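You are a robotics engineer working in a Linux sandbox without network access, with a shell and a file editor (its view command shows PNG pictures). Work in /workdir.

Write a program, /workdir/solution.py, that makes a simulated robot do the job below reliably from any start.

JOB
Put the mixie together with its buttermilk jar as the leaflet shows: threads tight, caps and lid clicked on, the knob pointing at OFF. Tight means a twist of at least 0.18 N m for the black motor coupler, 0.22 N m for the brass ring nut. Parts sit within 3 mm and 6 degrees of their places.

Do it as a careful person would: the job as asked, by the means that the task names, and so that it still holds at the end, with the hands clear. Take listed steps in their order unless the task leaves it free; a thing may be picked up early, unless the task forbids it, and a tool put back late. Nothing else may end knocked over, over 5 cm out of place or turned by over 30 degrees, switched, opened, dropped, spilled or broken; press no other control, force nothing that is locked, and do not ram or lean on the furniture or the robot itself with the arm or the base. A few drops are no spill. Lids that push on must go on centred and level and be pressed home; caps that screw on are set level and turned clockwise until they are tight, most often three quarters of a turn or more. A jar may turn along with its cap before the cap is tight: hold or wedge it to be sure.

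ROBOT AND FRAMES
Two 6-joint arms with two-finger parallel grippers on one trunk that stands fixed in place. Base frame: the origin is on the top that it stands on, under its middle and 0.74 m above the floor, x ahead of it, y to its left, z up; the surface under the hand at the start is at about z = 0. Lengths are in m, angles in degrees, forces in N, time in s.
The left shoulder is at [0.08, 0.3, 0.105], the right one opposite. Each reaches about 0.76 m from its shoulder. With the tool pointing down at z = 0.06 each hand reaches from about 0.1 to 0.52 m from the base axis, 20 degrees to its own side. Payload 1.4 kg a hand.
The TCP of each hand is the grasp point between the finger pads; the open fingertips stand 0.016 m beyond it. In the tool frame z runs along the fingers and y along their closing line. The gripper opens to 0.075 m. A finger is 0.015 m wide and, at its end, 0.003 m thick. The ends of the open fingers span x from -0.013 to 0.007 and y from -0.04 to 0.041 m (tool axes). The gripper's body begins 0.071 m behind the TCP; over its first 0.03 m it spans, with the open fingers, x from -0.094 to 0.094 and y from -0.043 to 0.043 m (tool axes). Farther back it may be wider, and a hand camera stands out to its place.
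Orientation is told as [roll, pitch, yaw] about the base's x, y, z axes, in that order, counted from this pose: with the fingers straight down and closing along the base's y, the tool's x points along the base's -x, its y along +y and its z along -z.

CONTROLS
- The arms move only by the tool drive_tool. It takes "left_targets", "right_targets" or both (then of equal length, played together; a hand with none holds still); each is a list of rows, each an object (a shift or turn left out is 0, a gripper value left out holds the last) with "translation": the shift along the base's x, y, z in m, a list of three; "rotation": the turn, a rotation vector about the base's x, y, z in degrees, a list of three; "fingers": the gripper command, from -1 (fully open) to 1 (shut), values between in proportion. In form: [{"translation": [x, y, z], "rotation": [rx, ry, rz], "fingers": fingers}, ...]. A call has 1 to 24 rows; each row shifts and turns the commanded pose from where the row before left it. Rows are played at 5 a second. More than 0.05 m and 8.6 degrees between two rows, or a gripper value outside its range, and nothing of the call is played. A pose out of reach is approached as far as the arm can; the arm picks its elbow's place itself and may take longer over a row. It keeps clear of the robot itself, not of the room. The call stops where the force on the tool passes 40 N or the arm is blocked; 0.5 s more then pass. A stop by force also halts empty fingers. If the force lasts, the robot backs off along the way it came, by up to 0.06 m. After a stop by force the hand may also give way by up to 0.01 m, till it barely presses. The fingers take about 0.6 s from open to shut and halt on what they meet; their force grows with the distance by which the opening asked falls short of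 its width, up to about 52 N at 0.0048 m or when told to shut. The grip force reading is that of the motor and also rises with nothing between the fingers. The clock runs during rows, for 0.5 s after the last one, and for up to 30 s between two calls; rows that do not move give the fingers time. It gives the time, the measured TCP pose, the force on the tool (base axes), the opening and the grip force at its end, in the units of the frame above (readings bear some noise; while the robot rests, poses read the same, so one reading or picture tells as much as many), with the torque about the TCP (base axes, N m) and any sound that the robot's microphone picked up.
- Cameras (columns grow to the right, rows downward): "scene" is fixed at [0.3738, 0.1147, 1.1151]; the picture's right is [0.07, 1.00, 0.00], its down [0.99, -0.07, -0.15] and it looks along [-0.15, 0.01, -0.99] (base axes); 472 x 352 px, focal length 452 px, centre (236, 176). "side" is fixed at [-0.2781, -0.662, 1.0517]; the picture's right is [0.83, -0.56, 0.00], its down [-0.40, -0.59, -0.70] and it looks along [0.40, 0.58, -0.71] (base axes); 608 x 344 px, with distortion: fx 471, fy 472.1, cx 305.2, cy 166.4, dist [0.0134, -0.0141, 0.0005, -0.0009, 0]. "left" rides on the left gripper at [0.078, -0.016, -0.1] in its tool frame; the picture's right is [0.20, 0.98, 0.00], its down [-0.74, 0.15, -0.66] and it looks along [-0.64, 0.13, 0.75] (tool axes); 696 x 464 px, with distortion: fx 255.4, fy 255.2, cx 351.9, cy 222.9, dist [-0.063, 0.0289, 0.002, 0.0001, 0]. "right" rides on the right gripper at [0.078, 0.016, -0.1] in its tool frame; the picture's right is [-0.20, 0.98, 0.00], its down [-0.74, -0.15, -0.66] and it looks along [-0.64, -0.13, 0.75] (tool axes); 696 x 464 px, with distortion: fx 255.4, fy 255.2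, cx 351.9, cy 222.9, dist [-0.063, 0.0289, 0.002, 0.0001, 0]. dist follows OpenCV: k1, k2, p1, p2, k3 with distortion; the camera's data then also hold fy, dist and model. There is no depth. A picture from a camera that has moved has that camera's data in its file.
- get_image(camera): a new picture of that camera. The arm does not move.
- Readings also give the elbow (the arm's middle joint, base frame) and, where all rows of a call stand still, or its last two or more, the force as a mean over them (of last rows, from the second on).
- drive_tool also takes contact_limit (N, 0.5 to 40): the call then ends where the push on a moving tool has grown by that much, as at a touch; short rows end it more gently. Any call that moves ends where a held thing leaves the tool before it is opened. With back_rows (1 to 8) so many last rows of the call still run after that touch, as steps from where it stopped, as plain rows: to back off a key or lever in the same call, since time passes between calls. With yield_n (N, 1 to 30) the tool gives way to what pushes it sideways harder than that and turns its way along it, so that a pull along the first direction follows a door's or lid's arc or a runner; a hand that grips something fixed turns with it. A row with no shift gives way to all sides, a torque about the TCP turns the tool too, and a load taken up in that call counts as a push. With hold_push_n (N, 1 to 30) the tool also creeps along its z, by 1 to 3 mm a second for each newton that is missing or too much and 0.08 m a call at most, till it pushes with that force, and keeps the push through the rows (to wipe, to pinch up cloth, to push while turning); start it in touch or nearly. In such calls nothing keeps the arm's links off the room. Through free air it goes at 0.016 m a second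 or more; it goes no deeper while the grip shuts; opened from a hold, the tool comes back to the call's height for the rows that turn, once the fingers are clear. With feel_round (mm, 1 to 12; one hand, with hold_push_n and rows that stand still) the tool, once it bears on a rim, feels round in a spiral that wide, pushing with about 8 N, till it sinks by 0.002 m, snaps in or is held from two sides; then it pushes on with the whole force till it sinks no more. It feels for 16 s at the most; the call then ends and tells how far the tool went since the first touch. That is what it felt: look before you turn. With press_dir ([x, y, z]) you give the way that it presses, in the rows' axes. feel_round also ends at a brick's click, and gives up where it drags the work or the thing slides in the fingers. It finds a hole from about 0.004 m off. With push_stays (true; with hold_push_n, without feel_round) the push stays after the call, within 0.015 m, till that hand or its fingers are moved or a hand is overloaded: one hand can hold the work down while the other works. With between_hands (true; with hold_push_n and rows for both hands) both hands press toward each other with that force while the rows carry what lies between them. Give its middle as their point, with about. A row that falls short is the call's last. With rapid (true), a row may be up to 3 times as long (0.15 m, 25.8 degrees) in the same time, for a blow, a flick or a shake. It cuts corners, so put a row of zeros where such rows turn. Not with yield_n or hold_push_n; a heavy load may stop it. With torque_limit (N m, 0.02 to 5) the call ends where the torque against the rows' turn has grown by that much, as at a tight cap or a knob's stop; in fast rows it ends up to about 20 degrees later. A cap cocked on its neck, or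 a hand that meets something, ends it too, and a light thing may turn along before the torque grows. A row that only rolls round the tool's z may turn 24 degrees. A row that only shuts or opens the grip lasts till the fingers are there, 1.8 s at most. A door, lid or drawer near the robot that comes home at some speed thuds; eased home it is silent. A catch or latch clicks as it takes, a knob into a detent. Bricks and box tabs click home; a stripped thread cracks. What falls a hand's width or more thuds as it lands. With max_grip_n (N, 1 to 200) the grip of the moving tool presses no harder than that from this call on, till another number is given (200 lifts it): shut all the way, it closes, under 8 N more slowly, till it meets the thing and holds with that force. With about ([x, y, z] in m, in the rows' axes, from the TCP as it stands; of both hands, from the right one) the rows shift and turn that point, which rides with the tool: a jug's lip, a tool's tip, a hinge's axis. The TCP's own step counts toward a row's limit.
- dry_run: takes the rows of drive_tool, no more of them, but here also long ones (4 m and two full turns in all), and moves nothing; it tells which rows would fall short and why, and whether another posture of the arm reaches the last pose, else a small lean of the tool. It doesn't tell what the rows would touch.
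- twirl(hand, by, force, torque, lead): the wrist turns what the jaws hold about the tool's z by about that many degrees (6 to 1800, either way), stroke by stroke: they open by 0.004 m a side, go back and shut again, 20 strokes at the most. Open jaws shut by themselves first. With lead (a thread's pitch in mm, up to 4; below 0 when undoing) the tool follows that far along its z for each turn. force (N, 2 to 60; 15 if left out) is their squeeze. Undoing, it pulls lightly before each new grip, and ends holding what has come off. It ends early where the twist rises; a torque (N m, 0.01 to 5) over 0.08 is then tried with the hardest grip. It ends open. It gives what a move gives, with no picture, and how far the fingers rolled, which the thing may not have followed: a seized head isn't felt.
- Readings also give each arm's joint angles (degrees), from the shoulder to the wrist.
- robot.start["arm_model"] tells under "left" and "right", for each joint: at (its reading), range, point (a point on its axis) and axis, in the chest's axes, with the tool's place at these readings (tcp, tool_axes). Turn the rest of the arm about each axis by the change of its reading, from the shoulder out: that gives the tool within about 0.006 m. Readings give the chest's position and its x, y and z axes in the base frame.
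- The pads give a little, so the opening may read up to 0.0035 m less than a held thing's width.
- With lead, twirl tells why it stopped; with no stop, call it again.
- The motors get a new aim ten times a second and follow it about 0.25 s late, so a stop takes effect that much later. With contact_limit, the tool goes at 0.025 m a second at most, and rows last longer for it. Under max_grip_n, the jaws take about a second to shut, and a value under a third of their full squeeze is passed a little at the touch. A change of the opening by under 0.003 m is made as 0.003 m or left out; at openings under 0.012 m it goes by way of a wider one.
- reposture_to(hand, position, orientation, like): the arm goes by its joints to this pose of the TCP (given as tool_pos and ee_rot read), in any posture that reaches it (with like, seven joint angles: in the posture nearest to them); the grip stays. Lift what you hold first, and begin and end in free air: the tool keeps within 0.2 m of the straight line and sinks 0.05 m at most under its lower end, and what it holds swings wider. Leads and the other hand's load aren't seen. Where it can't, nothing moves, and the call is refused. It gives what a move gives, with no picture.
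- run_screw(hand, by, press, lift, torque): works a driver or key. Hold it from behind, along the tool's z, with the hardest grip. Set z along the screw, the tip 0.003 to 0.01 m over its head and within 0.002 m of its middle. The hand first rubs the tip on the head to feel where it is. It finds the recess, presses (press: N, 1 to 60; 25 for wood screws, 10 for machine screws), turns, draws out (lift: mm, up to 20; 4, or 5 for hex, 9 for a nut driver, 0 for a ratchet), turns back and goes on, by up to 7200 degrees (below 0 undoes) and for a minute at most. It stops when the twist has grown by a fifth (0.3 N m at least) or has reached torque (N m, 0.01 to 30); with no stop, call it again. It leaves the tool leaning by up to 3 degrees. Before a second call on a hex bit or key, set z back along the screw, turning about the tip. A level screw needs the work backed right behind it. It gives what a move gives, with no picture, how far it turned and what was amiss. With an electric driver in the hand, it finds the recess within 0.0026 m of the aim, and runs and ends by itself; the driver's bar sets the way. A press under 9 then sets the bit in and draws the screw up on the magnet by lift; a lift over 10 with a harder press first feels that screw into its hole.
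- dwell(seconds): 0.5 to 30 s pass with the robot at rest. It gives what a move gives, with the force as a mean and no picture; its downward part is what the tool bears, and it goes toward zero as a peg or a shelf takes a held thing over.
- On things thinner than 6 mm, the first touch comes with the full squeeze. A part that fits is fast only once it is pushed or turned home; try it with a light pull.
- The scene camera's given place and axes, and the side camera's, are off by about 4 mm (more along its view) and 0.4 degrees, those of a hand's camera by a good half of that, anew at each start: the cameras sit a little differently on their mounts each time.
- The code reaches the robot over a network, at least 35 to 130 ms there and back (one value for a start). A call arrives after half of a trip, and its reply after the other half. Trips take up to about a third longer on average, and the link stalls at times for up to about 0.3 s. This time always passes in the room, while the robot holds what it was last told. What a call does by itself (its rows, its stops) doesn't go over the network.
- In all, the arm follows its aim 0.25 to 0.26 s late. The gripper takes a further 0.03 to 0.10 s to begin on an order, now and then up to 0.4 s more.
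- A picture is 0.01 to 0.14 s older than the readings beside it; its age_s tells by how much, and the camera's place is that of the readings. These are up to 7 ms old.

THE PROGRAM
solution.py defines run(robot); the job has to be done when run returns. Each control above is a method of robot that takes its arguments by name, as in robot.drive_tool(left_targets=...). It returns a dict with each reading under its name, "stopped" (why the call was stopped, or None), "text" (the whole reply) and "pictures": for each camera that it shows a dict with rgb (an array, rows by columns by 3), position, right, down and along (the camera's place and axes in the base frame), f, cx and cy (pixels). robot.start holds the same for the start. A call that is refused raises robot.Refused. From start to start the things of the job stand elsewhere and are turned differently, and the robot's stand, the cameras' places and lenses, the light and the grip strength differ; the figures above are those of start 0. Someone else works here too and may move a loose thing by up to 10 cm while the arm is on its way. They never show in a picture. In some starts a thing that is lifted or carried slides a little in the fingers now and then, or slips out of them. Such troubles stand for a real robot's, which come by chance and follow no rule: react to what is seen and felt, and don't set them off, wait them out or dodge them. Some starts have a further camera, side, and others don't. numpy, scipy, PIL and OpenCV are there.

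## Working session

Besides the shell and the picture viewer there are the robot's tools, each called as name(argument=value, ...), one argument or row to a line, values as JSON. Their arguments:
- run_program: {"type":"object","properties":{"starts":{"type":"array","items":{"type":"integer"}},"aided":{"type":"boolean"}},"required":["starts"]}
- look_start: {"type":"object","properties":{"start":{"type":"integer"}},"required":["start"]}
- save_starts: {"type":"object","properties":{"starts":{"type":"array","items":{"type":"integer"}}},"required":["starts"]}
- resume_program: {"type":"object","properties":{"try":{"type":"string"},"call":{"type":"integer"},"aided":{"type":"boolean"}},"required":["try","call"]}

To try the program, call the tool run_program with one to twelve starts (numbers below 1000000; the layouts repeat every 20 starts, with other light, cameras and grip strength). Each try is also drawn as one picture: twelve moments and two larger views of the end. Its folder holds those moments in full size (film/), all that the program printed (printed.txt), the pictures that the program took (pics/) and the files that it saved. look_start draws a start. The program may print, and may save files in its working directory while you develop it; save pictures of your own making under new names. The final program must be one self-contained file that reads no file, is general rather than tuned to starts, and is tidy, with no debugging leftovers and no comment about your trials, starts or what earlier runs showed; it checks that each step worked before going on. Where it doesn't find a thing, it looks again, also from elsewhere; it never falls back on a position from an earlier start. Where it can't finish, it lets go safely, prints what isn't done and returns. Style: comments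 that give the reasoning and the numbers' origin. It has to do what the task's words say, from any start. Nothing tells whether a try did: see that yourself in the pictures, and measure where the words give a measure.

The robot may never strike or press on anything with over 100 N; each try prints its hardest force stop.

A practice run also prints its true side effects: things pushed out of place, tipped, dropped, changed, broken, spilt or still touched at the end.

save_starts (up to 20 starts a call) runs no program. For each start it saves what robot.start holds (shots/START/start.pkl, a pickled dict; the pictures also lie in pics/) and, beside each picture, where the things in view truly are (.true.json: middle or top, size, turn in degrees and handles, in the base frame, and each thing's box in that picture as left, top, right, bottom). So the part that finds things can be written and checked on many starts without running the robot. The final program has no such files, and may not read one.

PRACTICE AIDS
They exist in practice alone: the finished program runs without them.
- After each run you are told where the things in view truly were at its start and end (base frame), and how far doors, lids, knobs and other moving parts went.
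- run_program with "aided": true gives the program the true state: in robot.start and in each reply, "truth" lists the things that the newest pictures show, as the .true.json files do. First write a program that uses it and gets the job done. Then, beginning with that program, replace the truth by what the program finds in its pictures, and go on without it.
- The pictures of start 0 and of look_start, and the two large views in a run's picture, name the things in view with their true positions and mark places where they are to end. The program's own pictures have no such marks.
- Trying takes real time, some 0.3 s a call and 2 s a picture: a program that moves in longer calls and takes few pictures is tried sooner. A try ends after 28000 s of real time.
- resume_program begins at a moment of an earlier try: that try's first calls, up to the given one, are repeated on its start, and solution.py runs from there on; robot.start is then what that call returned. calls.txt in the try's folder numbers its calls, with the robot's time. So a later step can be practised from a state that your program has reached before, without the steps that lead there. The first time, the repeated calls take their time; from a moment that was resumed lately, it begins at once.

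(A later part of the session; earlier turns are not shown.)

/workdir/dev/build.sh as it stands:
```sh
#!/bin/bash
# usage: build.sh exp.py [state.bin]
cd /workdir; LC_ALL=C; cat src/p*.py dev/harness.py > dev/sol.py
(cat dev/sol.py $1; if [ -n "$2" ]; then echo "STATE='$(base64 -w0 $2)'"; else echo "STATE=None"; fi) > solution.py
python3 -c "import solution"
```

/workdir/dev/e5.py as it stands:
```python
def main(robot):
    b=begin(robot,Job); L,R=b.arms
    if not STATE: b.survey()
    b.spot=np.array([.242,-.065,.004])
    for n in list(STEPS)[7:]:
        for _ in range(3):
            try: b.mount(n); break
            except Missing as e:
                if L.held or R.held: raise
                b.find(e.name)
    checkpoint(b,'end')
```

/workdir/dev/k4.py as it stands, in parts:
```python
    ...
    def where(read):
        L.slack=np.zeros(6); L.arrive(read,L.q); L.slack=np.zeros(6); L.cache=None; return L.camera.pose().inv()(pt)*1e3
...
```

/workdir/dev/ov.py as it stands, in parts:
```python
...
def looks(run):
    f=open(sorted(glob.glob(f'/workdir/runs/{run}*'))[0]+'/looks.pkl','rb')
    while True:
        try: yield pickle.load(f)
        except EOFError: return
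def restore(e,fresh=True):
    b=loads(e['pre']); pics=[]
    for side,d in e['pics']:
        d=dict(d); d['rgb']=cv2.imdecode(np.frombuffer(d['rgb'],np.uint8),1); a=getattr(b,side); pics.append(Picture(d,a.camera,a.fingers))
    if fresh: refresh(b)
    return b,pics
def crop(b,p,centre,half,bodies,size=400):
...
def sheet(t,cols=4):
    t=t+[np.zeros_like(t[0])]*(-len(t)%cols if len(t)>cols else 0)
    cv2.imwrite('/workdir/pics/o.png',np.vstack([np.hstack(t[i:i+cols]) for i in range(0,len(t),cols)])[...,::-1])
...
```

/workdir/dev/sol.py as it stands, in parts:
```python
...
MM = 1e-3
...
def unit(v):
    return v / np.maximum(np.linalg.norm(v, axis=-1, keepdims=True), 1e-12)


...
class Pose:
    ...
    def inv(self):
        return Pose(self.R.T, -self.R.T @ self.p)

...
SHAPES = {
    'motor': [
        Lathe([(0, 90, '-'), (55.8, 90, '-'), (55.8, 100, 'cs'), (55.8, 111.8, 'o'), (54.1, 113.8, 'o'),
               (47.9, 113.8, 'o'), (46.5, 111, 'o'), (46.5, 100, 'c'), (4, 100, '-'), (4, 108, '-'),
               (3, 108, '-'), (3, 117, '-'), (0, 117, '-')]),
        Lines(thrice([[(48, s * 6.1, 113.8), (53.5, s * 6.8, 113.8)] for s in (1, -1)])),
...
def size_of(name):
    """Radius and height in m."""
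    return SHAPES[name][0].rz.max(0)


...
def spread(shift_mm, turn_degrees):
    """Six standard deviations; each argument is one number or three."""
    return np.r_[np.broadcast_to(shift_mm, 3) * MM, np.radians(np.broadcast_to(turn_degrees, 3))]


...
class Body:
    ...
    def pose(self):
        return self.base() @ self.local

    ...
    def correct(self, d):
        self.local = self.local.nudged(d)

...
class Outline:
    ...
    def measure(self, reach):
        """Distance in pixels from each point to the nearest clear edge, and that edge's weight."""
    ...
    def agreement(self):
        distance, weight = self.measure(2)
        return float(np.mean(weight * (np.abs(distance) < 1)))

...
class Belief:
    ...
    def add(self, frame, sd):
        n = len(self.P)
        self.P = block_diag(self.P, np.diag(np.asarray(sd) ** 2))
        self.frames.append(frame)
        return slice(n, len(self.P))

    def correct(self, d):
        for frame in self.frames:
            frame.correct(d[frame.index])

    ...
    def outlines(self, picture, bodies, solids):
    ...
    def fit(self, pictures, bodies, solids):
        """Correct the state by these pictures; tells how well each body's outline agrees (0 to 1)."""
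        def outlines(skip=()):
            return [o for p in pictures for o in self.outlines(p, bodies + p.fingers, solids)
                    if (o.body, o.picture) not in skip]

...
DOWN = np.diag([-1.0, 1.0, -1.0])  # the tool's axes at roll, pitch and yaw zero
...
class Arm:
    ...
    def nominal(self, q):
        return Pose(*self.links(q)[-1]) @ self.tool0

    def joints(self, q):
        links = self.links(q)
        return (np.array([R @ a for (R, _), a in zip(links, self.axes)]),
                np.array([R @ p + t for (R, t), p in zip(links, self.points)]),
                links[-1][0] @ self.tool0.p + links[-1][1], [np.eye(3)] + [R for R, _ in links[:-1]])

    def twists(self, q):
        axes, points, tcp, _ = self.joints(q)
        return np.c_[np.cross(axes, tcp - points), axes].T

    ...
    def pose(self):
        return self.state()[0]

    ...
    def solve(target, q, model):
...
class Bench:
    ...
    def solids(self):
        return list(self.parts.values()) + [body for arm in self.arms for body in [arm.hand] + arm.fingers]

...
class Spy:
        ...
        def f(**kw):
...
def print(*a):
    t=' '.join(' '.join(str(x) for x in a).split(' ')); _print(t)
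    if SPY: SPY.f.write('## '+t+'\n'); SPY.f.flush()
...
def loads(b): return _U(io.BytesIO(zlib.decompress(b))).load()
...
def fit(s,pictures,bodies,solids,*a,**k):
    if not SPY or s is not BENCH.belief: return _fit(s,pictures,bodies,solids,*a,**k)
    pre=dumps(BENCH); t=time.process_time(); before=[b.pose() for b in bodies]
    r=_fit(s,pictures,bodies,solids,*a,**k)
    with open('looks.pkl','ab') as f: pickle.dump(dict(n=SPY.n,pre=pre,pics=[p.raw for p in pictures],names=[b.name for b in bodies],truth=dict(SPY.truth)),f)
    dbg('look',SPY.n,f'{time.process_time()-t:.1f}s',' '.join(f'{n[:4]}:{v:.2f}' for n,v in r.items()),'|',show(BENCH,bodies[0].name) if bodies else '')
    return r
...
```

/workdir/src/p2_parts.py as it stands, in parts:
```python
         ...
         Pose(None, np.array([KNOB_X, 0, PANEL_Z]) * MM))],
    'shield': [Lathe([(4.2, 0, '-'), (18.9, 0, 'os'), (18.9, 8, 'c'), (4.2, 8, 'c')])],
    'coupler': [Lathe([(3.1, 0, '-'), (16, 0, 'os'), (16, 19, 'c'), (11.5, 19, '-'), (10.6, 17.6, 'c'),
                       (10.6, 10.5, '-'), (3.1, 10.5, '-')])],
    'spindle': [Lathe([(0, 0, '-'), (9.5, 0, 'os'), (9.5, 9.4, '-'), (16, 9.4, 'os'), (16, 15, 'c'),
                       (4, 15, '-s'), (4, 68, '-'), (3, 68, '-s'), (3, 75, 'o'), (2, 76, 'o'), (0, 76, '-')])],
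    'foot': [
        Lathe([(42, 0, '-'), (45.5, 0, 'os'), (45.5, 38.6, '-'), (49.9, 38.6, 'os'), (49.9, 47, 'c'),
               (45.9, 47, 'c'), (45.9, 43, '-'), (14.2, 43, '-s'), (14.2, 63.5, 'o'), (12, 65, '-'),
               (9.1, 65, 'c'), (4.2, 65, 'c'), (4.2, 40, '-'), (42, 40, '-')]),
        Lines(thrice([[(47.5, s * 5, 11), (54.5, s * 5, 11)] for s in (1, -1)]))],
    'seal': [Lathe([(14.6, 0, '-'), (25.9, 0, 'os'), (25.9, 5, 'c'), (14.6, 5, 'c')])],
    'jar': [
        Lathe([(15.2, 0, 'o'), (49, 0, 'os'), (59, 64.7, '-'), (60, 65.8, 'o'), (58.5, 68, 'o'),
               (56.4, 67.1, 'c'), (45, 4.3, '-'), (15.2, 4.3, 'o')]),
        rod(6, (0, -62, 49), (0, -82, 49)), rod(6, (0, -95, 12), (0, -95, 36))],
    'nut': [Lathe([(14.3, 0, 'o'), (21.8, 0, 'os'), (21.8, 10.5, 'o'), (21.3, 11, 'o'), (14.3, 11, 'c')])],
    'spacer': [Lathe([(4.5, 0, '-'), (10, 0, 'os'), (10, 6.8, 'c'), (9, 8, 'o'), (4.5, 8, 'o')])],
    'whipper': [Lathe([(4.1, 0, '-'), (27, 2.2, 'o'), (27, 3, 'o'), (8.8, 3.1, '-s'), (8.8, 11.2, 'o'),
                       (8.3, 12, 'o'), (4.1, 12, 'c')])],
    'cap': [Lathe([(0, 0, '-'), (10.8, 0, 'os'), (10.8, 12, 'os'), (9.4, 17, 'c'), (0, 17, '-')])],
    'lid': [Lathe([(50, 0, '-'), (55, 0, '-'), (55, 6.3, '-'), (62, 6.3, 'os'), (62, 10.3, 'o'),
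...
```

View /workdir/pics/o.png

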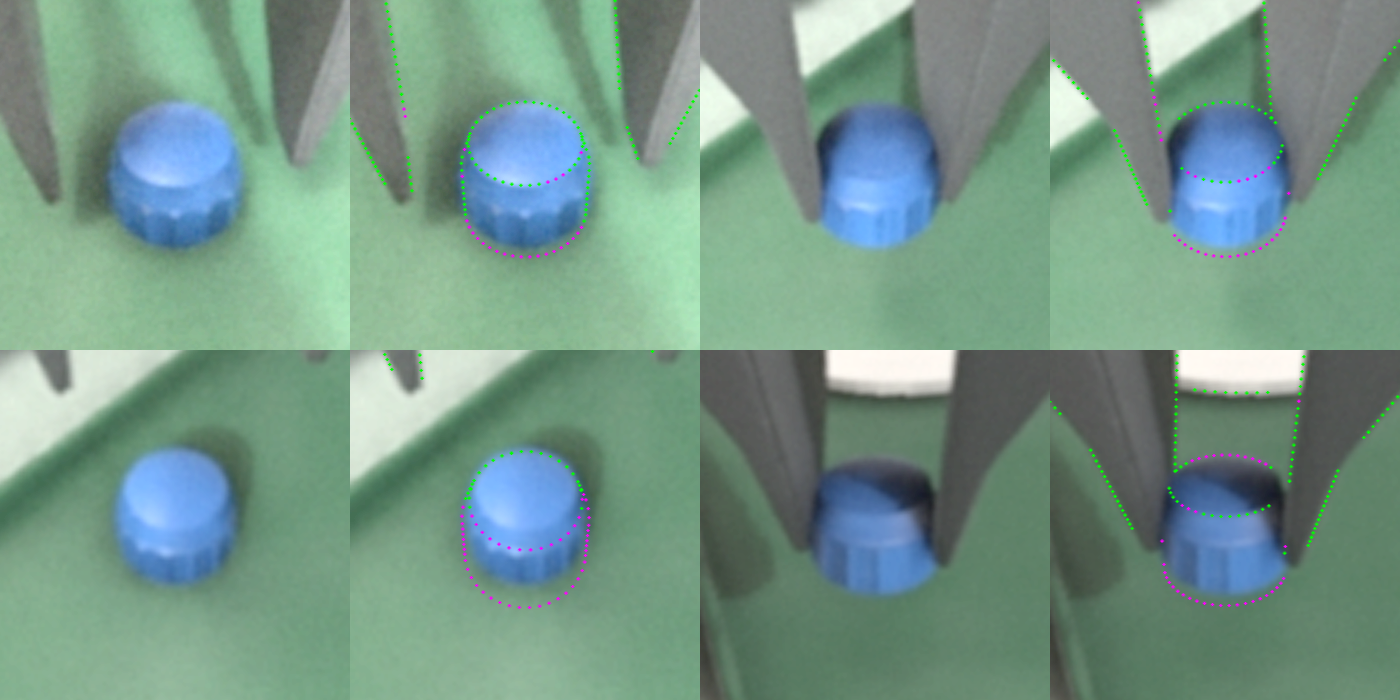

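```bash
cd /workdir; ls runs/017_start9/film; sed -n 695,703p runs/017_start9/calls.txt | cut -c1-200; cat > /tmp/a.py <<'E'
import sys; sys.path.insert(0,'/workdir/dev')
from ov import *
for e in looks('017'):
    if e['n'] in (699,703):
        b,p=restore(e)
        for a in b.arms:
            print(a.side,np.degrees(a.q)); print(a.joints(a.q)[1]*1e3)
        print(np.degrees(a.limits))
a=b.right
R = Rotation.from_euler('xyz',[1.5,-15.3,49.4], degrees=True).as_matrix()
q=a.solve(Pose(R@DOWN,[.2514,-.0456,.0388]),a.q,lambda q:(a.nominal(q),a.twists(q)))
print(np.degrees(q)); print(a.joints(q)[1]*1e3)
E
python3 /tmp/a.py
```

```text
00_674s.png
01_713s.png
02_753s.png
03_753s.png
04_795s.png
05_838s.png
06_884s.png
07_932s.png
08_982s.png
09_982s.png
10_1034s.png
11_1079s.png
695 1033.9 s drive_tool
696 1035.6 s drive_tool
697 1035.7 s get_image
698 1039.2 s drive_tool
699 1039.3 s get_image
700 1041.8 s drive_tool
701 1043.4 s drive_tool
702 1045.7 s drive_tool
703 1045.9 s get_image
left [-49.1  -2.7  86.6  75.1  91.   -1.1]
[[ 59.8 300.1  64.1]
 [ 72.9 315.2 105. ]
 [ 64.9 305.9 368.7]
 [220.3 485.2 454.3]
 [261.8 533.  399.3]
 [245.3 515.  352.2]]
right [ 52.5   7.8 110.2  52.7  89.2   2.7]
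[[  59.8 -299.9   64.1]
 [  72.  -284.   105. ]
 [  93.8 -255.5  366.6]
 [ 242.6  -61.6  304.5]
 [ 273.6  -21.2  237.8]
 [ 252.9  -47.4  196.7]]
[[-146.5  171.5]
 [ -86.5  116.5]
 [  24.   173.5]
 [ -86.5   86.5]
 [   3.5  176.5]
 [-116.5  116.5]]
left [-49.1  -2.7  86.6  75.2  91.   -1.1]
[[ 59.8 300.1  64.1]
 [ 72.9 315.2 105. ]
 [ 64.8 305.8 368.7]
 [220.2 485.1 454.3]
 [261.7 533.  399.3]
 [245.2 515.  352.2]]
right [ 52.1   6.2 106.8  51.6  89.5   2.7]
[[  59.8 -299.9   64.1]
 [  72.1 -284.1  105. ]
 [  89.7 -261.6  367.5]
 [ 242.8  -65.3  327. ]
 [ 278.4  -19.7  266.2]
 [ 260.4  -42.1  221.7]]
[[-146.5  171.5]
 [ -86.5  116.5]
 [  24.   173.5]
 [ -86.5   86.5]
 [   3.5  176.5]
 [-116.5  116.5]]
[ 52.2   8.6 114.6  41.4  89.2   2.7]
[[  59.8 -299.9   64.1]
 [  72.1 -284.1  105. ]
 [  96.1 -253.   366.1]
 [ 241.8  -65.   282.1]
 [ 277.1  -19.4  221.2]
 [ 259.1  -41.8  176.8]]
```

View /workdir/runs/017_start9/film.png

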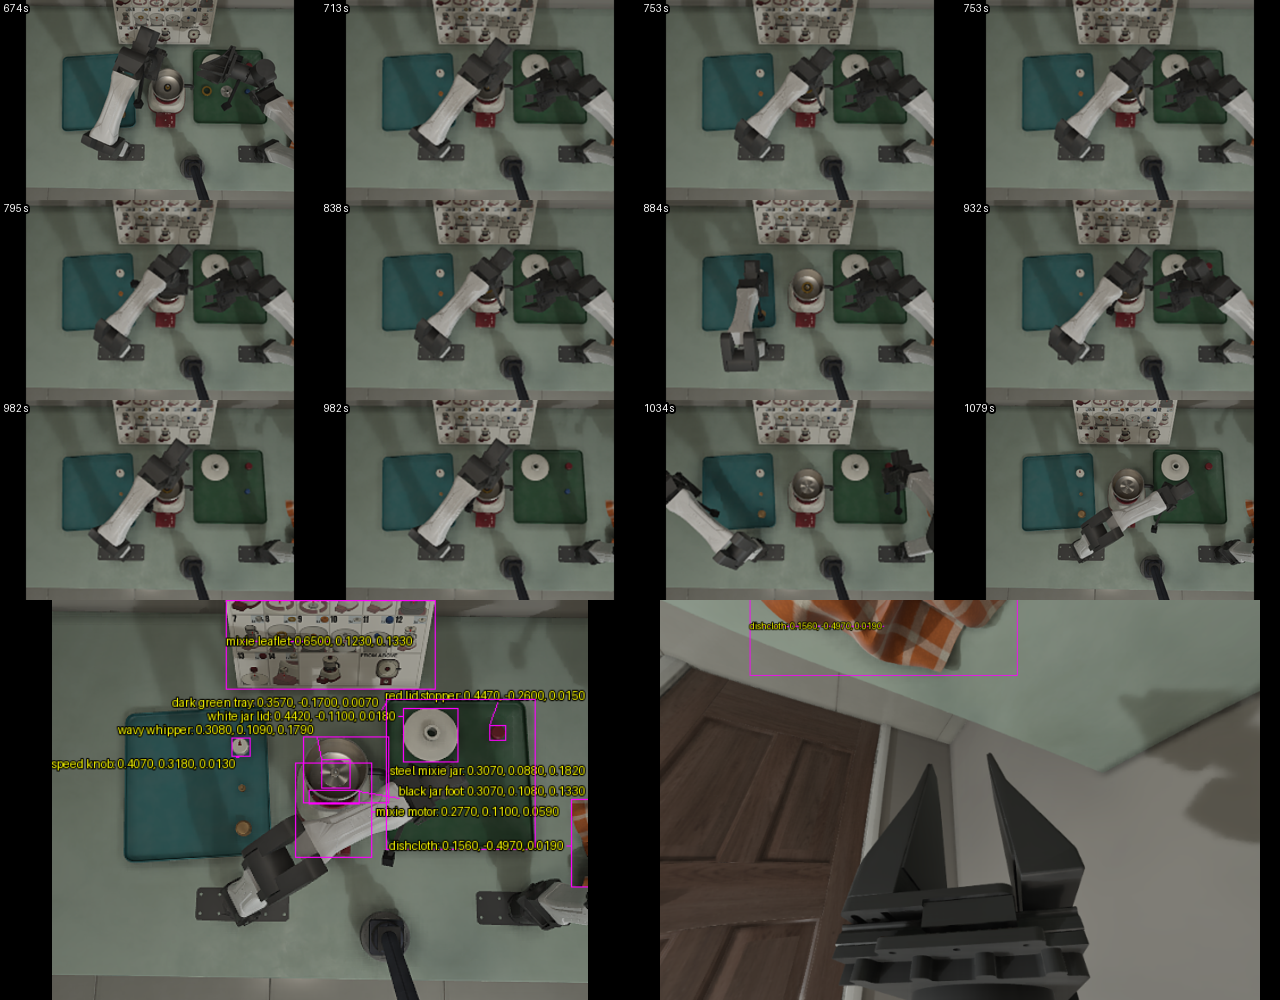

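```bash
cd /workdir
cat > dev/sf.py <<'E'
"""sf.py name runs.. : per-corner shape fit"""
import sys; sys.path.insert(0,'/workdir/dev')
from ov import *
def views(name,runs,most=40,far=.26):
    out=[]
    for r in runs:
        for e in looks(r):
            if name not in e['names']: continue
            try: b=loads(e['pre'])
            except Exception as x: continue
            for k,(side,_) in enumerate(e['pics']):
                d=np.linalg.norm(getattr(b,side).camera.pose().p-b.parts[name].pose().p)
                if d<far: out.append((d-.1*(e['names'][0]==name),e,k,r))
    out.sort(key=lambda v:v[0]); res=[]
    for d,e,k,r in out[:most]:
        b,pics=restore(e); b.belief.fit(pics,[b.parts[n] for n in e['names']],b.solids())
        part=b.parts[name]; part.local=part.pose(); part.parent=None
        res.append(dict(b=b,p=pics[k],part=part,d=np.zeros(6),id=f"{r}:{e['n']}:{k}"))
    return res
def fitshape(name,V,fix=(),sd=1.0):
    sh=SHAPES[name][0]; rz0=sh.rz.copy(); m=len(rz0)
    for reach in (4,4,3,3,2.5,2,2,2):
        pr=np.full((m,2),1/(sd*MM)**2); pr[rz0[:,0]==0,0]=1e14
        for i,j in fix: pr[i,j]=1e14
        N=np.diag(pr.ravel()); g=-N@(sh.rz-rz0).ravel(); st=[]; cnt=np.zeros((2*m,2))
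        for v in V:
            os_=v['b'].belief.outlines(v['p'],[v['part']],v['b'].solids())
            if not os_: continue
            o=os_[0]; P=v['part'].pose(); q=P.inv()(o.points); r=np.hypot(q[:,0],q[:,1]); x=np.c_[r,q[:,2]]
            stp=np.roll(sh.rz,-1,0)-sh.rz; f=np.clip(((x[:,None]-sh.rz)*stp).sum(-1)/(stp**2).sum(1),0,1); dd=np.linalg.norm(sh.rz+f[...,None]*stp-x[:,None],axis=-1)
            i=dd.argmin(1); n=np.arange(len(i)); f=f[n,i]; on=dd[n,i]<1e-6
            A=np.einsum('ni,nij->nj',o.normal,o.flow); rad=unit(q*[1,1,0])@P.R.T
            c=np.c_[(A[:,:3]*rad).sum(1),A[:,:3]@P.R[:,2]]*on[:,None]; B=np.zeros((len(i),m,2)); B[n,i]+=c*(1-f[:,None]); B[n,(i+1)%m]+=c*f[:,None]; B=B.reshape(len(i),-1)
            d,w=o.measure(reach); key=np.where(f<1e-4,2*i,np.where(f>1-1e-4,(2*i+2)%(2*m),2*i+1))
            np.add.at(cnt,key[on],np.c_[np.ones(len(d)),w*(np.abs(d)<1)][on])
            w=w/(1+(d/(.35*reach))**2)*.3
            Pp=np.diag(1/spread(.7,[.5,.5,.5])**2); Naa=A.T@(A*w[:,None])+Pp; Nab=A.T@(B*w[:,None]); ga=A.T@(w*d)-Pp@v['d']
            N=N+B.T@(B*w[:,None])-Nab.T@np.linalg.solve(Naa,Nab); g=g+B.T@(w*d)-Nab.T@np.linalg.solve(Naa,ga); st.append((v,Naa,Nab,ga)); v['a']=o.agreement()
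        s=np.linalg.solve(N,g); sh.rz+=s.reshape(m,2); sh.rz[:,0]=np.maximum(sh.rz[:,0],0)
        for v,Naa,Nab,ga in st: d=np.linalg.solve(Naa,ga-Nab@s); v['d']+=d; v['part'].correct(d)
    print(name,len(st),'agree',round(np.mean([v['a'] for v,*_ in st]),2),'mean shift',np.mean([v['d'][:3] for v,*_ in st],0)*1e3)
    print('  '+' '.join(f"({r*1e3:.1f},{z*1e3:.1f},{l} {cnt[2*i,1]/max(cnt[2*i,0],1):.2f}/{cnt[2*i,0]:.0f}"+(f" s{cnt[2*i+1,1]/max(cnt[2*i+1,0],1):.2f}" if 's' in l else '')+')' for i,((r,z),l) in enumerate(zip(sh.rz,sh.look)) if l!='-'))
if __name__=='__main__':
    T=[]
    for name in sys.argv[1].split(','):
        V=views(name,sys.argv[2:]); fitshape(name,V); V=[v for v in V if 'a' in v]; r,h=size_of(name)
        for v in V[::max(len(V)//3,1)][:3]: T+=crop(v['b'],v['p'],v['part'].pose()(Z*h/2),np.hypot(r,h/2)*1.25,[v['part']],260)
    sheet(T,6)
E
ls runs/*/looks.pkl; time python3 dev/sf.py shield,coupler,spindle,foot,seal 007 008_start0 008_start5 008_start9 009 010 011 012 013 014
```

```text
runs/006_start9/looks.pkl
runs/007_start9/looks.pkl
runs/009_start9/looks.pkl
runs/010_start9/looks.pkl
runs/011_start9/looks.pkl
runs/012_start9/looks.pkl
runs/013_start9/looks.pkl
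runs/014_start9/looks.pkl
runs/016_start9/looks.pkl
runs/017_start9/looks.pklTraceback (most recent call last):
  File "/workdir/dev/sf.py", line 46, in <module>
    V=views(name,sys.argv[2:]); fitshape(name,V); V=[v for v in V if 'a' in v]; r,h=size_of(name)
  File "/workdir/dev/sf.py", line 7, in views
    for e in looks(r):
             ~~~~~^^^
  File "/workdir/dev/ov.py", line 5, in looks
    f=open(sorted(glob.glob(f'/workdir/runs/{run}*'))[0]+'/looks.pkl','rb')
FileNotFoundError: [Errno 2] No such file or directory: '/workdir/runs/008_start0/looks.pkl'

real	0m0.751s
user	0m0.623s
sys	0m0.066s
```

View /workdir/pics/o.png

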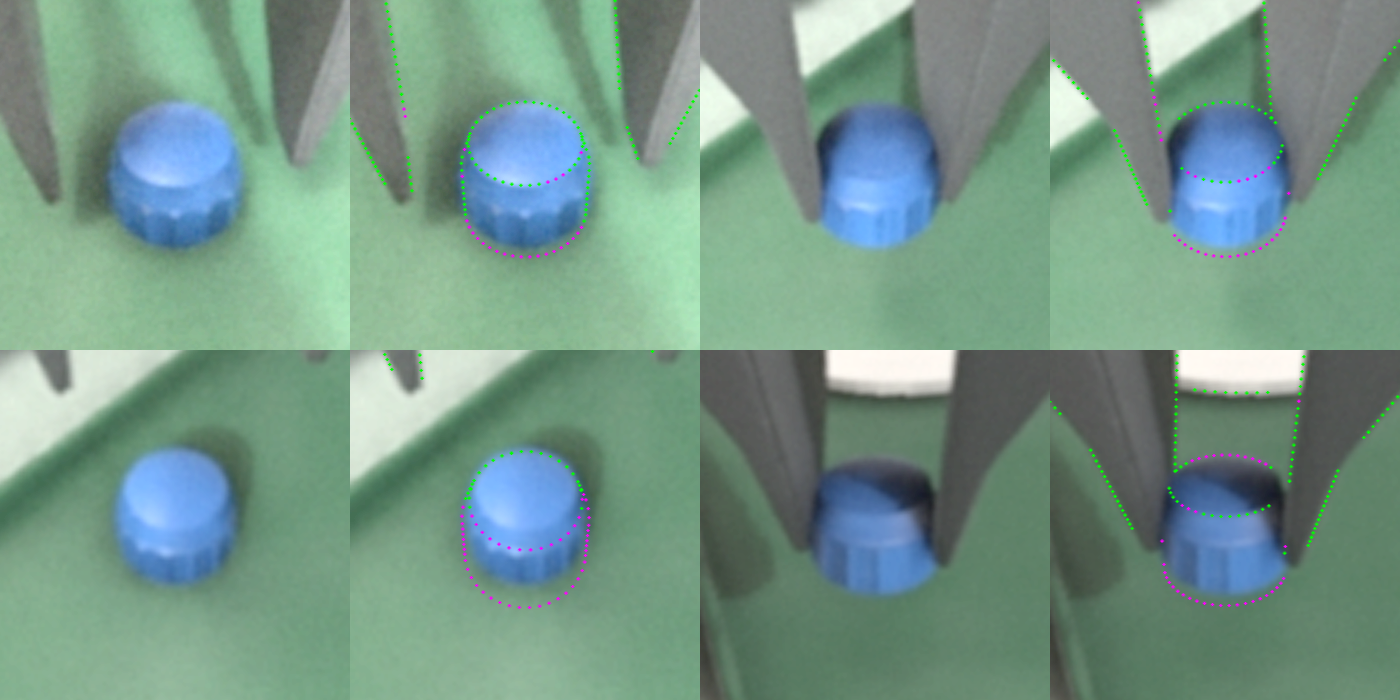

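```bash
cd /workdir; time python3 dev/sf.py shield,coupler,spindle,foot,seal 006 007 009 010 011 012 013 014
```

```text
shield 39 agree 0.54 mean shift [-0.1  0.  -0. ]
  (18.8,0.3,os 0.57/1255 s0.57) (18.8,7.3,c 0.49/1742) (4.0,8.1,c 0.71/207)
coupler 40 agree 0.67 mean shift [-0.  0.  0.]
  (15.7,0.1,os 0.74/268 s0.64) (15.9,18.9,c 0.61/2056) (10.3,17.9,c 0.75/1453)
spindle 34 agree 0.65 mean shift [0. 0. 0.]
  (9.8,0.6,os 0.88/176 s0.85) (16.1,9.3,os 0.81/530 s0.80) (16.2,15.1,c 0.60/932) (4.0,15.0,-s 0.00/0 s0.59) (3.2,68.0,-s 0.00/0 s0.68) (2.9,75.2,o 0.47/30) (2.4,75.6,o 0.68/48)
foot 39 agree 0.66 mean shift [ 0.1 -0.1  0. ]
  (45.5,0.0,os 0.67/506 s0.71) (49.9,38.0,os 0.58/1464 s0.69) (49.9,47.0,c 0.68/3124) (45.8,47.1,c 0.63/2979) (14.3,43.0,-s 0.00/0 s0.65) (14.2,63.7,o 0.52/465) (9.1,64.9,c 0.94/665) (4.3,64.8,c 0.84/262)
seal 31 agree 0.76 mean shift [-0.1 -0.  -0. ]
  (25.7,-0.0,os 0.90/911 s0.97) (26.3,4.2,c 0.75/1951) (14.3,5.1,c 0.78/917)
real	1m19.669s
user	1m56.440s
sys	0m1.420s
```

View /workdir/pics/o.png

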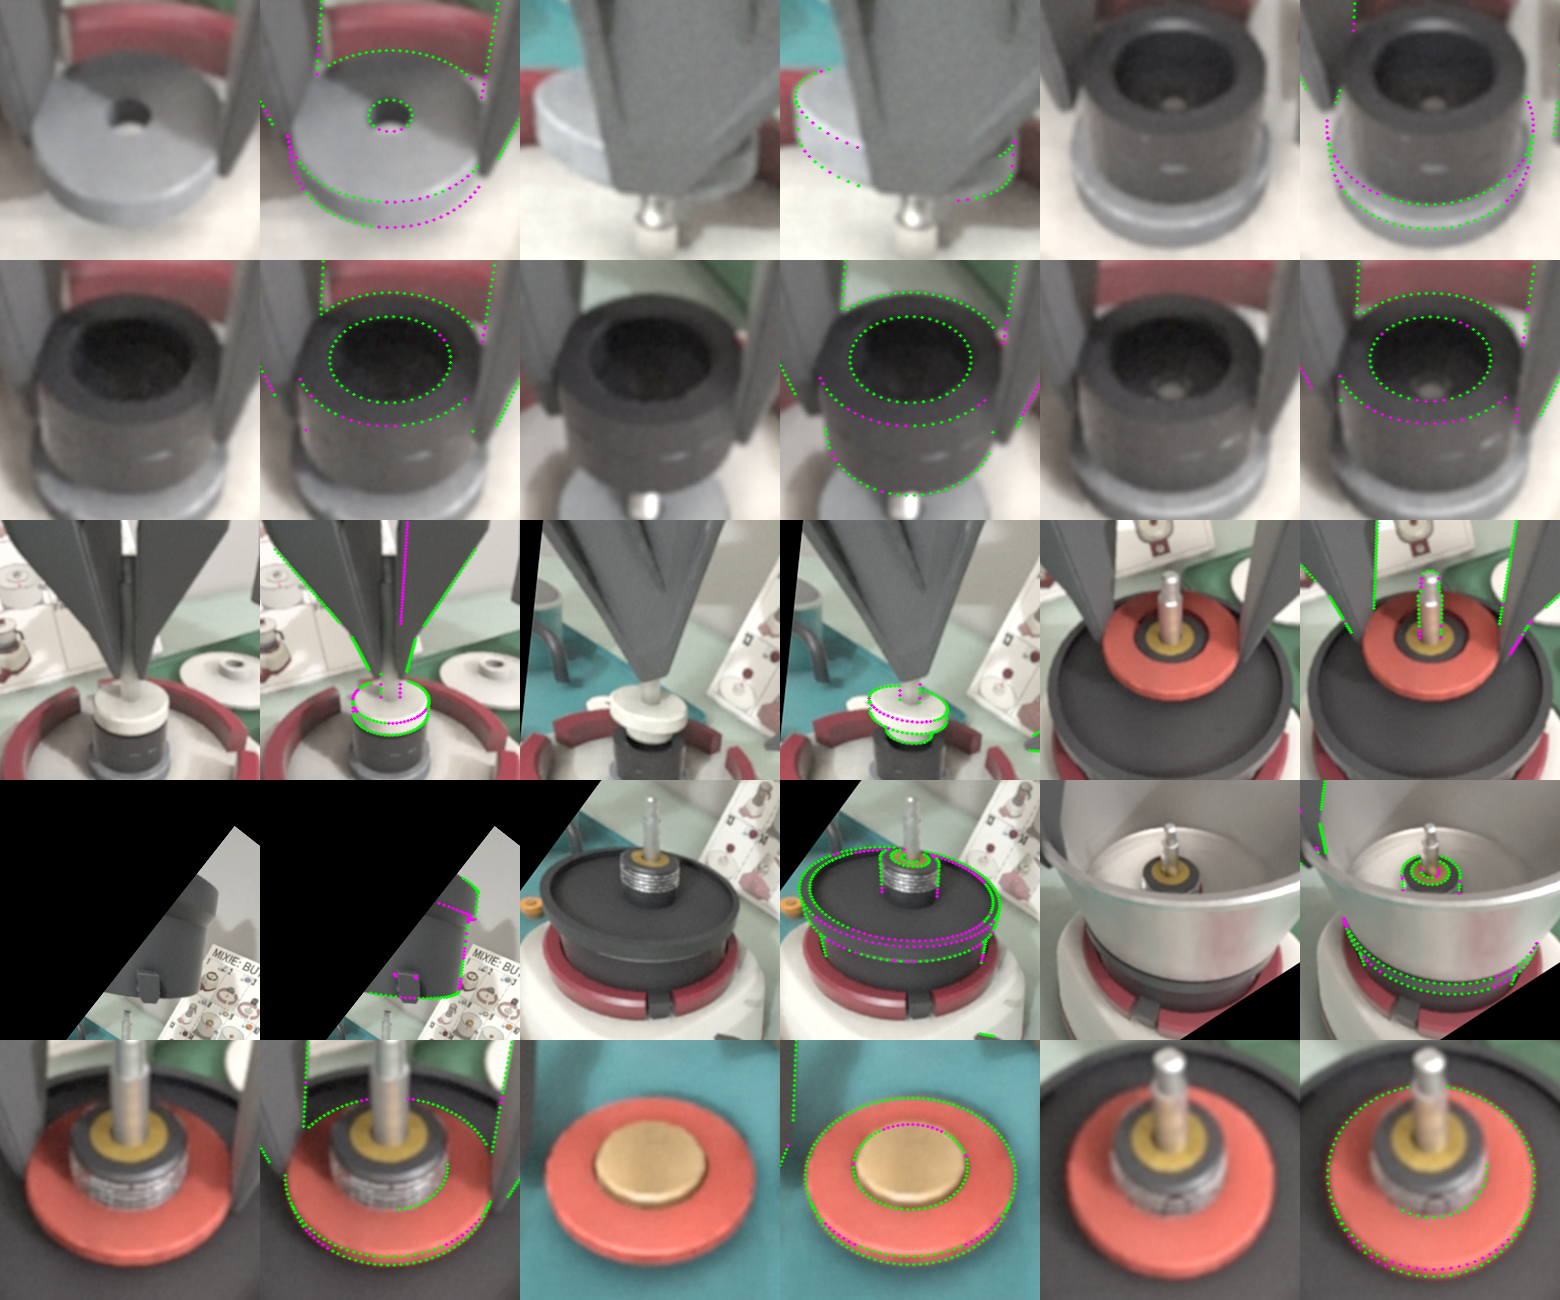

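```bash
cd /workdir; python3 - <<'E'
import re
s=open('src/p2_parts.py').read()
s=s.replace("[(4.2, 0, '-'), (18.9, 0, 'os'), (18.9, 8, 'c'), (4.2, 8, 'c')]","[(4, 0, '-'), (18.8, 0.3, 'os'), (18.8, 7.3, 'o'), (18, 8, 'o'), (4, 8, 'c')]")
s=s.replace("(16, 0, 'os'), (16, 19, 'c'), (11.5, 19, '-'), (10.6, 17.6, 'c'),\n                       (10.6, 10.5","(15.8, 0, 'os'), (15.9, 19, 'c'), (11.3, 19, '-'), (10.3, 17.9, 'c'),\n                       (10.3, 10.5")
s=s.replace("(9.5, 0, 'os'), (9.5, 9.4, '-'), (16, 9.4, 'os'), (16, 15, 'c')","(9.7, 0.4, 'os'), (9.7, 9.3, '-'), (16.1, 9.3, 'os'), (16.1, 15, 'o')")
s=s.replace("(45.5, 38.6, '-'), (49.9, 38.6, 'os')","(45.5, 38, '-'), (49.9, 38, 'os')").replace("(14.2, 43, '-s'), (14.2, 63.5, 'o'), (12, 65, '-'),\n               (9.1","(13, 43, '-'), (14.2, 54, '-s'), (14.2, 63.7, 'o'),\n               (12, 65, '-'), (9.1")
s=s.replace("[(14.6, 0, '-'), (25.9, 0, 'os'), (25.9, 5, 'c'), (14.6, 5, 'c')]","[(14.4, 0, '-'), (25.8, 0, 'os'), (26.1, 4.3, 'o'), (25.4, 5, 'o'), (14.4, 5, 'c')]")
s=s.replace("(10.8, 12, 'os'), (9.4, 17, 'c')","(10.8, 10.5, 'os'), (9.4, 15.3, 'c')")
open('src/p2_parts.py','w').write(s)
E
dev/build.sh dev/e5.py; python3 dev/sf.py jar,nut,spacer,whipper,cap 014 016 017
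```

```text
jar 34 agree 0.59 mean shift [ 0.2 -0.1  0.2]
  (14.6,2.4,o 0.87/241) (50.0,1.2,os 0.88/955 s0.52) (60.1,65.8,o 0.54/155) (60.2,65.8,o 0.54/2023) (56.5,66.9,c 0.75/2264) (15.3,4.1,o 0.93/44)
nut 35 agree 0.57 mean shift [-0.  0.  0.]
  (14.4,0.7,o 0.43/329) (22.0,0.5,os 0.35/734 s0.31) (22.1,9.8,o 0.48/444) (21.3,10.9,o 0.63/509) (14.2,10.9,c 0.53/1112)
spacer 17 agree 0.75 mean shift [-0. -0. -0.]
  (9.8,0.0,os 0.78/251 s0.72) (10.0,6.8,c 0.69/333) (9.0,7.7,o 0.92/77) (4.3,7.9,o 0.88/128)
whipper 24 agree 0.66 mean shift [ 0. -0.  0.]
  (27.0,2.3,o 0.66/395) (27.2,2.5,o 0.73/1225) (8.6,3.1,-s 0.00/0 s0.42) (8.5,11.2,o 0.38/9) (8.2,13.5,o 0.29/207) (4.0,11.9,c 0.88/230)
cap 16 agree 0.71 mean shift [0. 0. 0.]
  (11.0,1.3,os 0.74/273 s0.65) (11.1,10.1,os 0.62/51 s0.75) (9.5,15.4,c 0.65/474)
```

View /workdir/pics/o.png

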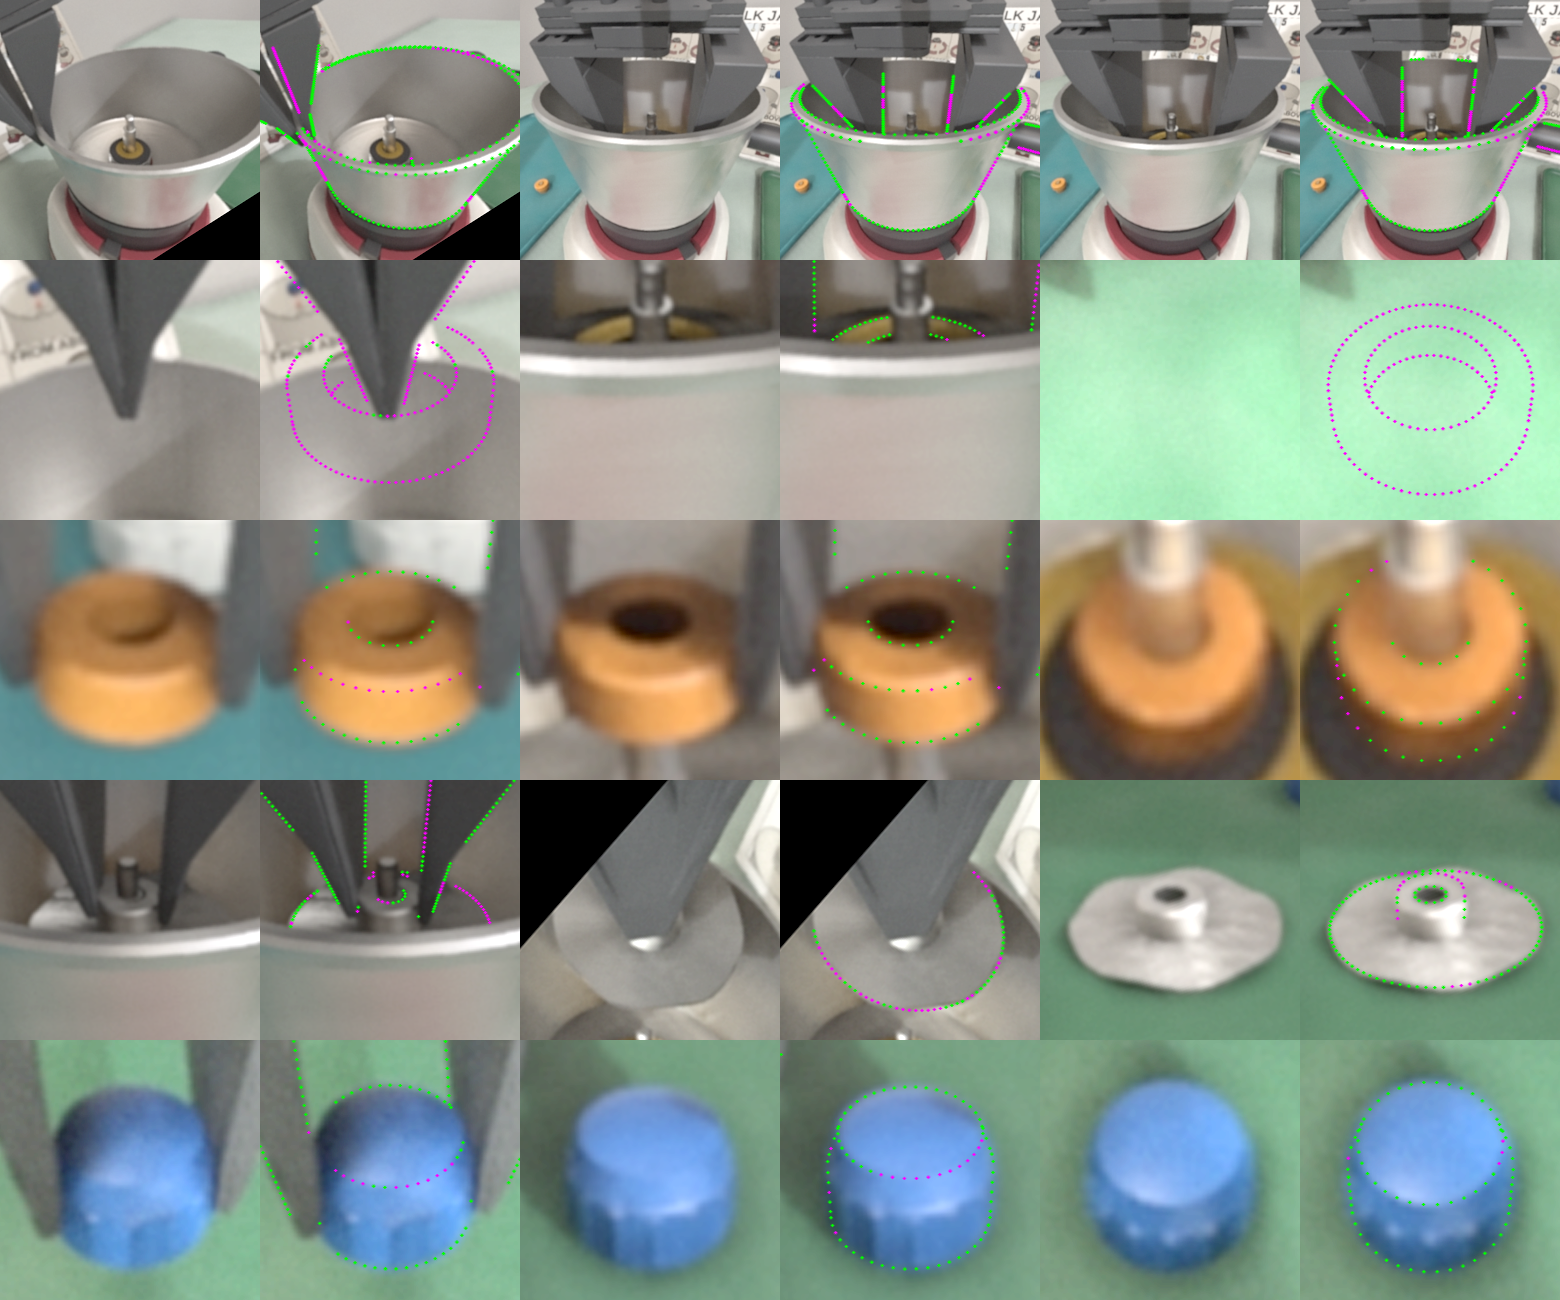

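```bash
cd /workdir; python3 - <<'E'
s=open('src/p2_parts.py').read()
s=s.replace("[(15.2, 0, 'o'), (49, 0, 'os'), (59, 64.7, '-'), (60, 65.8, 'o'), (58.5, 68, 'o'),\n               (56.4, 67.1, 'c')","[(14.9, 1.8, 'o'), (50, 1.2, 'os'), (58.3, 64.3, '-'), (60.1, 65.8, 'o'), (58.5, 68, 'o'),\n               (56.5, 67, 'c')")
s=s.replace("(14.3, 0, 'o'), (21.8, 0, 'os'), (21.8, 10.5, 'o')","(14.3, 0.5, 'o'), (21.9, 0.4, 'os'), (22, 10, 'o')")
s=s.replace("[(4.5, 0, '-'), (10, 0, 'os'), (10, 6.8, 'c'), (9, 8, 'o'), (4.5, 8, 'o')]","[(4.3, 0, '-'), (9.9, 0.2, 'os'), (10, 7, 'c'), (9, 8, 'o'), (4.3, 8, 'o')]")
s=s.replace("(27, 2.2, 'o'), (27, 3, 'o')","(27, 2.2, 'o'), (27.1, 2.7, 'o')")
s=s.replace("(10.8, 0, 'os'), (10.8, 10.5, 'os'), (9.4, 15.3, 'c')","(11, 0.8, 'os'), (11.1, 9.6, 'os'), (9.5, 14.9, 'c')")
open('src/p2_parts.py','w').write(s)
E
dev/build.sh dev/e5.py; sed -n 1,25p dev/c1.py; python3 - <<'E'
import json,glob
seen={}
for s in range(40):
    for f in glob.glob(f'/workdir/shots/{s}/pics/*.true.json'):
        d=json.load(open(f))
        for t in (d if isinstance(d,list) else d.get('things',d.get('truth'))):
            seen.setdefault(t['name'],{})[s]=t
import numpy as np
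for n,v in seen.items():
    c=np.array([t['centre'] for t in v.values()]); print(n,len(v),c.min(0),c.max(0),max(t['foot_top_z'][1] for t in v.values()))
E
```

```text
import sys; sys.path.insert(0,'dev')
import sol; from sol import *
import json,glob
FACE={'motor':(51,113.8),'shield':(12,8),'coupler':(13.5,19),'spindle':(11,15),'foot':(32,44),'seal':(20,5),'jar':(32,2),'nut':(18,11),'spacer':(7,8),'whipper':(18,3),'cap':(4,17),'lid':(40,13),'stopper':(7,21),'knob':(11,18)}
class Rb: pass
def truth(s):
    return {FULL[t['name']]:t for f in glob.glob(f'shots/{s}/pics/*.true.json') for t in json.load(open(f))['things'] if t['name'] in FULL}
def bench(s,cls=Bench):
    r=Rb(); r.start=pickle.load(open(f'shots/{s}/start.pkl','rb')); return cls(r)
if __name__=='__main__':
  out=[]; tiles=[]
  def collect(s,b,p,r):
    cam=p.camera.pose()
    for n,a in r.items():
        if n=='finger' or a<.5: continue
        part=b.parts[n]; pts=part.pose()(ring_of(*FACE[n])*MM+Z*.0005); q=cam.inv()(pts); ok=p.inside(q,3)
        for so in b.solids(): ok&=~so.hides(cam.p,pts,.001)
        if ok.sum()>=6 and np.linalg.norm(q[0])<.4: out.append((s,n,np.median(p.sample(p.project(q[ok])[None])[0],0),np.percentile(p.smooth.mean(2),[10,50,97]),unit(cam.p-pts[0])[2]))
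  for s in range(40):
    b=bench(s)
    for n,t in truth(s).items(): b.add(n,true_pose(t),spread([1,1,.2],[.1,.1,1]))
    for a in b.arms:
        p=Picture(b.robot.start['pictures'][a.side],a.camera,a.fingers); r=b.belief.fit([p],list(b.parts.values()),b.solids()); collect(s,b,p,r)
        if a.side==('left','right')[s%2]: tiles.append(cv2.resize(p.rgb[::-1,::-1],(174,116),interpolation=cv2.INTER_AREA))
    if s in (0,9,11):
mixie motor 40 [0.27  0.    0.059] [0.333 0.122 0.059] 0.117
grey drip shield 40 [ 0.226 -0.17   0.008] [ 0.242 -0.058  0.008] 0.012
jar spindle 40 [ 0.215 -0.329  0.042] [ 0.242 -0.217  0.042] 0.08
black jar foot 40 [0.212 0.348 0.037] [0.265 0.521 0.037] 0.069
red seal 40 [0.19  0.172 0.015] [0.247 0.352 0.015] 0.017
steel mixie jar 40 [0.383 0.321 0.038] [0.432 0.476 0.038] 0.072
orange spacer 40 [0.278 0.18  0.016] [0.337 0.335 0.016] 0.02
wavy whipper 40 [ 0.313 -0.26   0.01 ] [ 0.332 -0.151  0.01 ] 0.016
black motor coupler 40 [ 0.225 -0.25   0.014] [ 0.242 -0.138  0.014] 0.023
brass ring nut 40 [ 0.316 -0.17   0.01 ] [ 0.332 -0.061  0.01 ] 0.015
blue spindle cap 40 [ 0.301 -0.35   0.013] [ 0.332 -0.241  0.013] 0.021
white jar lid 40 [ 0.426 -0.21   0.018] [ 0.442 -0.098  0.018] 0.031
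red lid stopper 40 [ 0.414 -0.36   0.015] [ 0.447 -0.248  0.015] 0.025
speed knob 40 [0.372 0.178 0.013] [0.432 0.332 0.013] 0.022
teal tray 40 [0.315 0.28  0.011] [0.357 0.43  0.011] 0.022
dark green tray 40 [ 0.336 -0.268  0.007] [ 0.357 -0.16   0.007] 0.014
```

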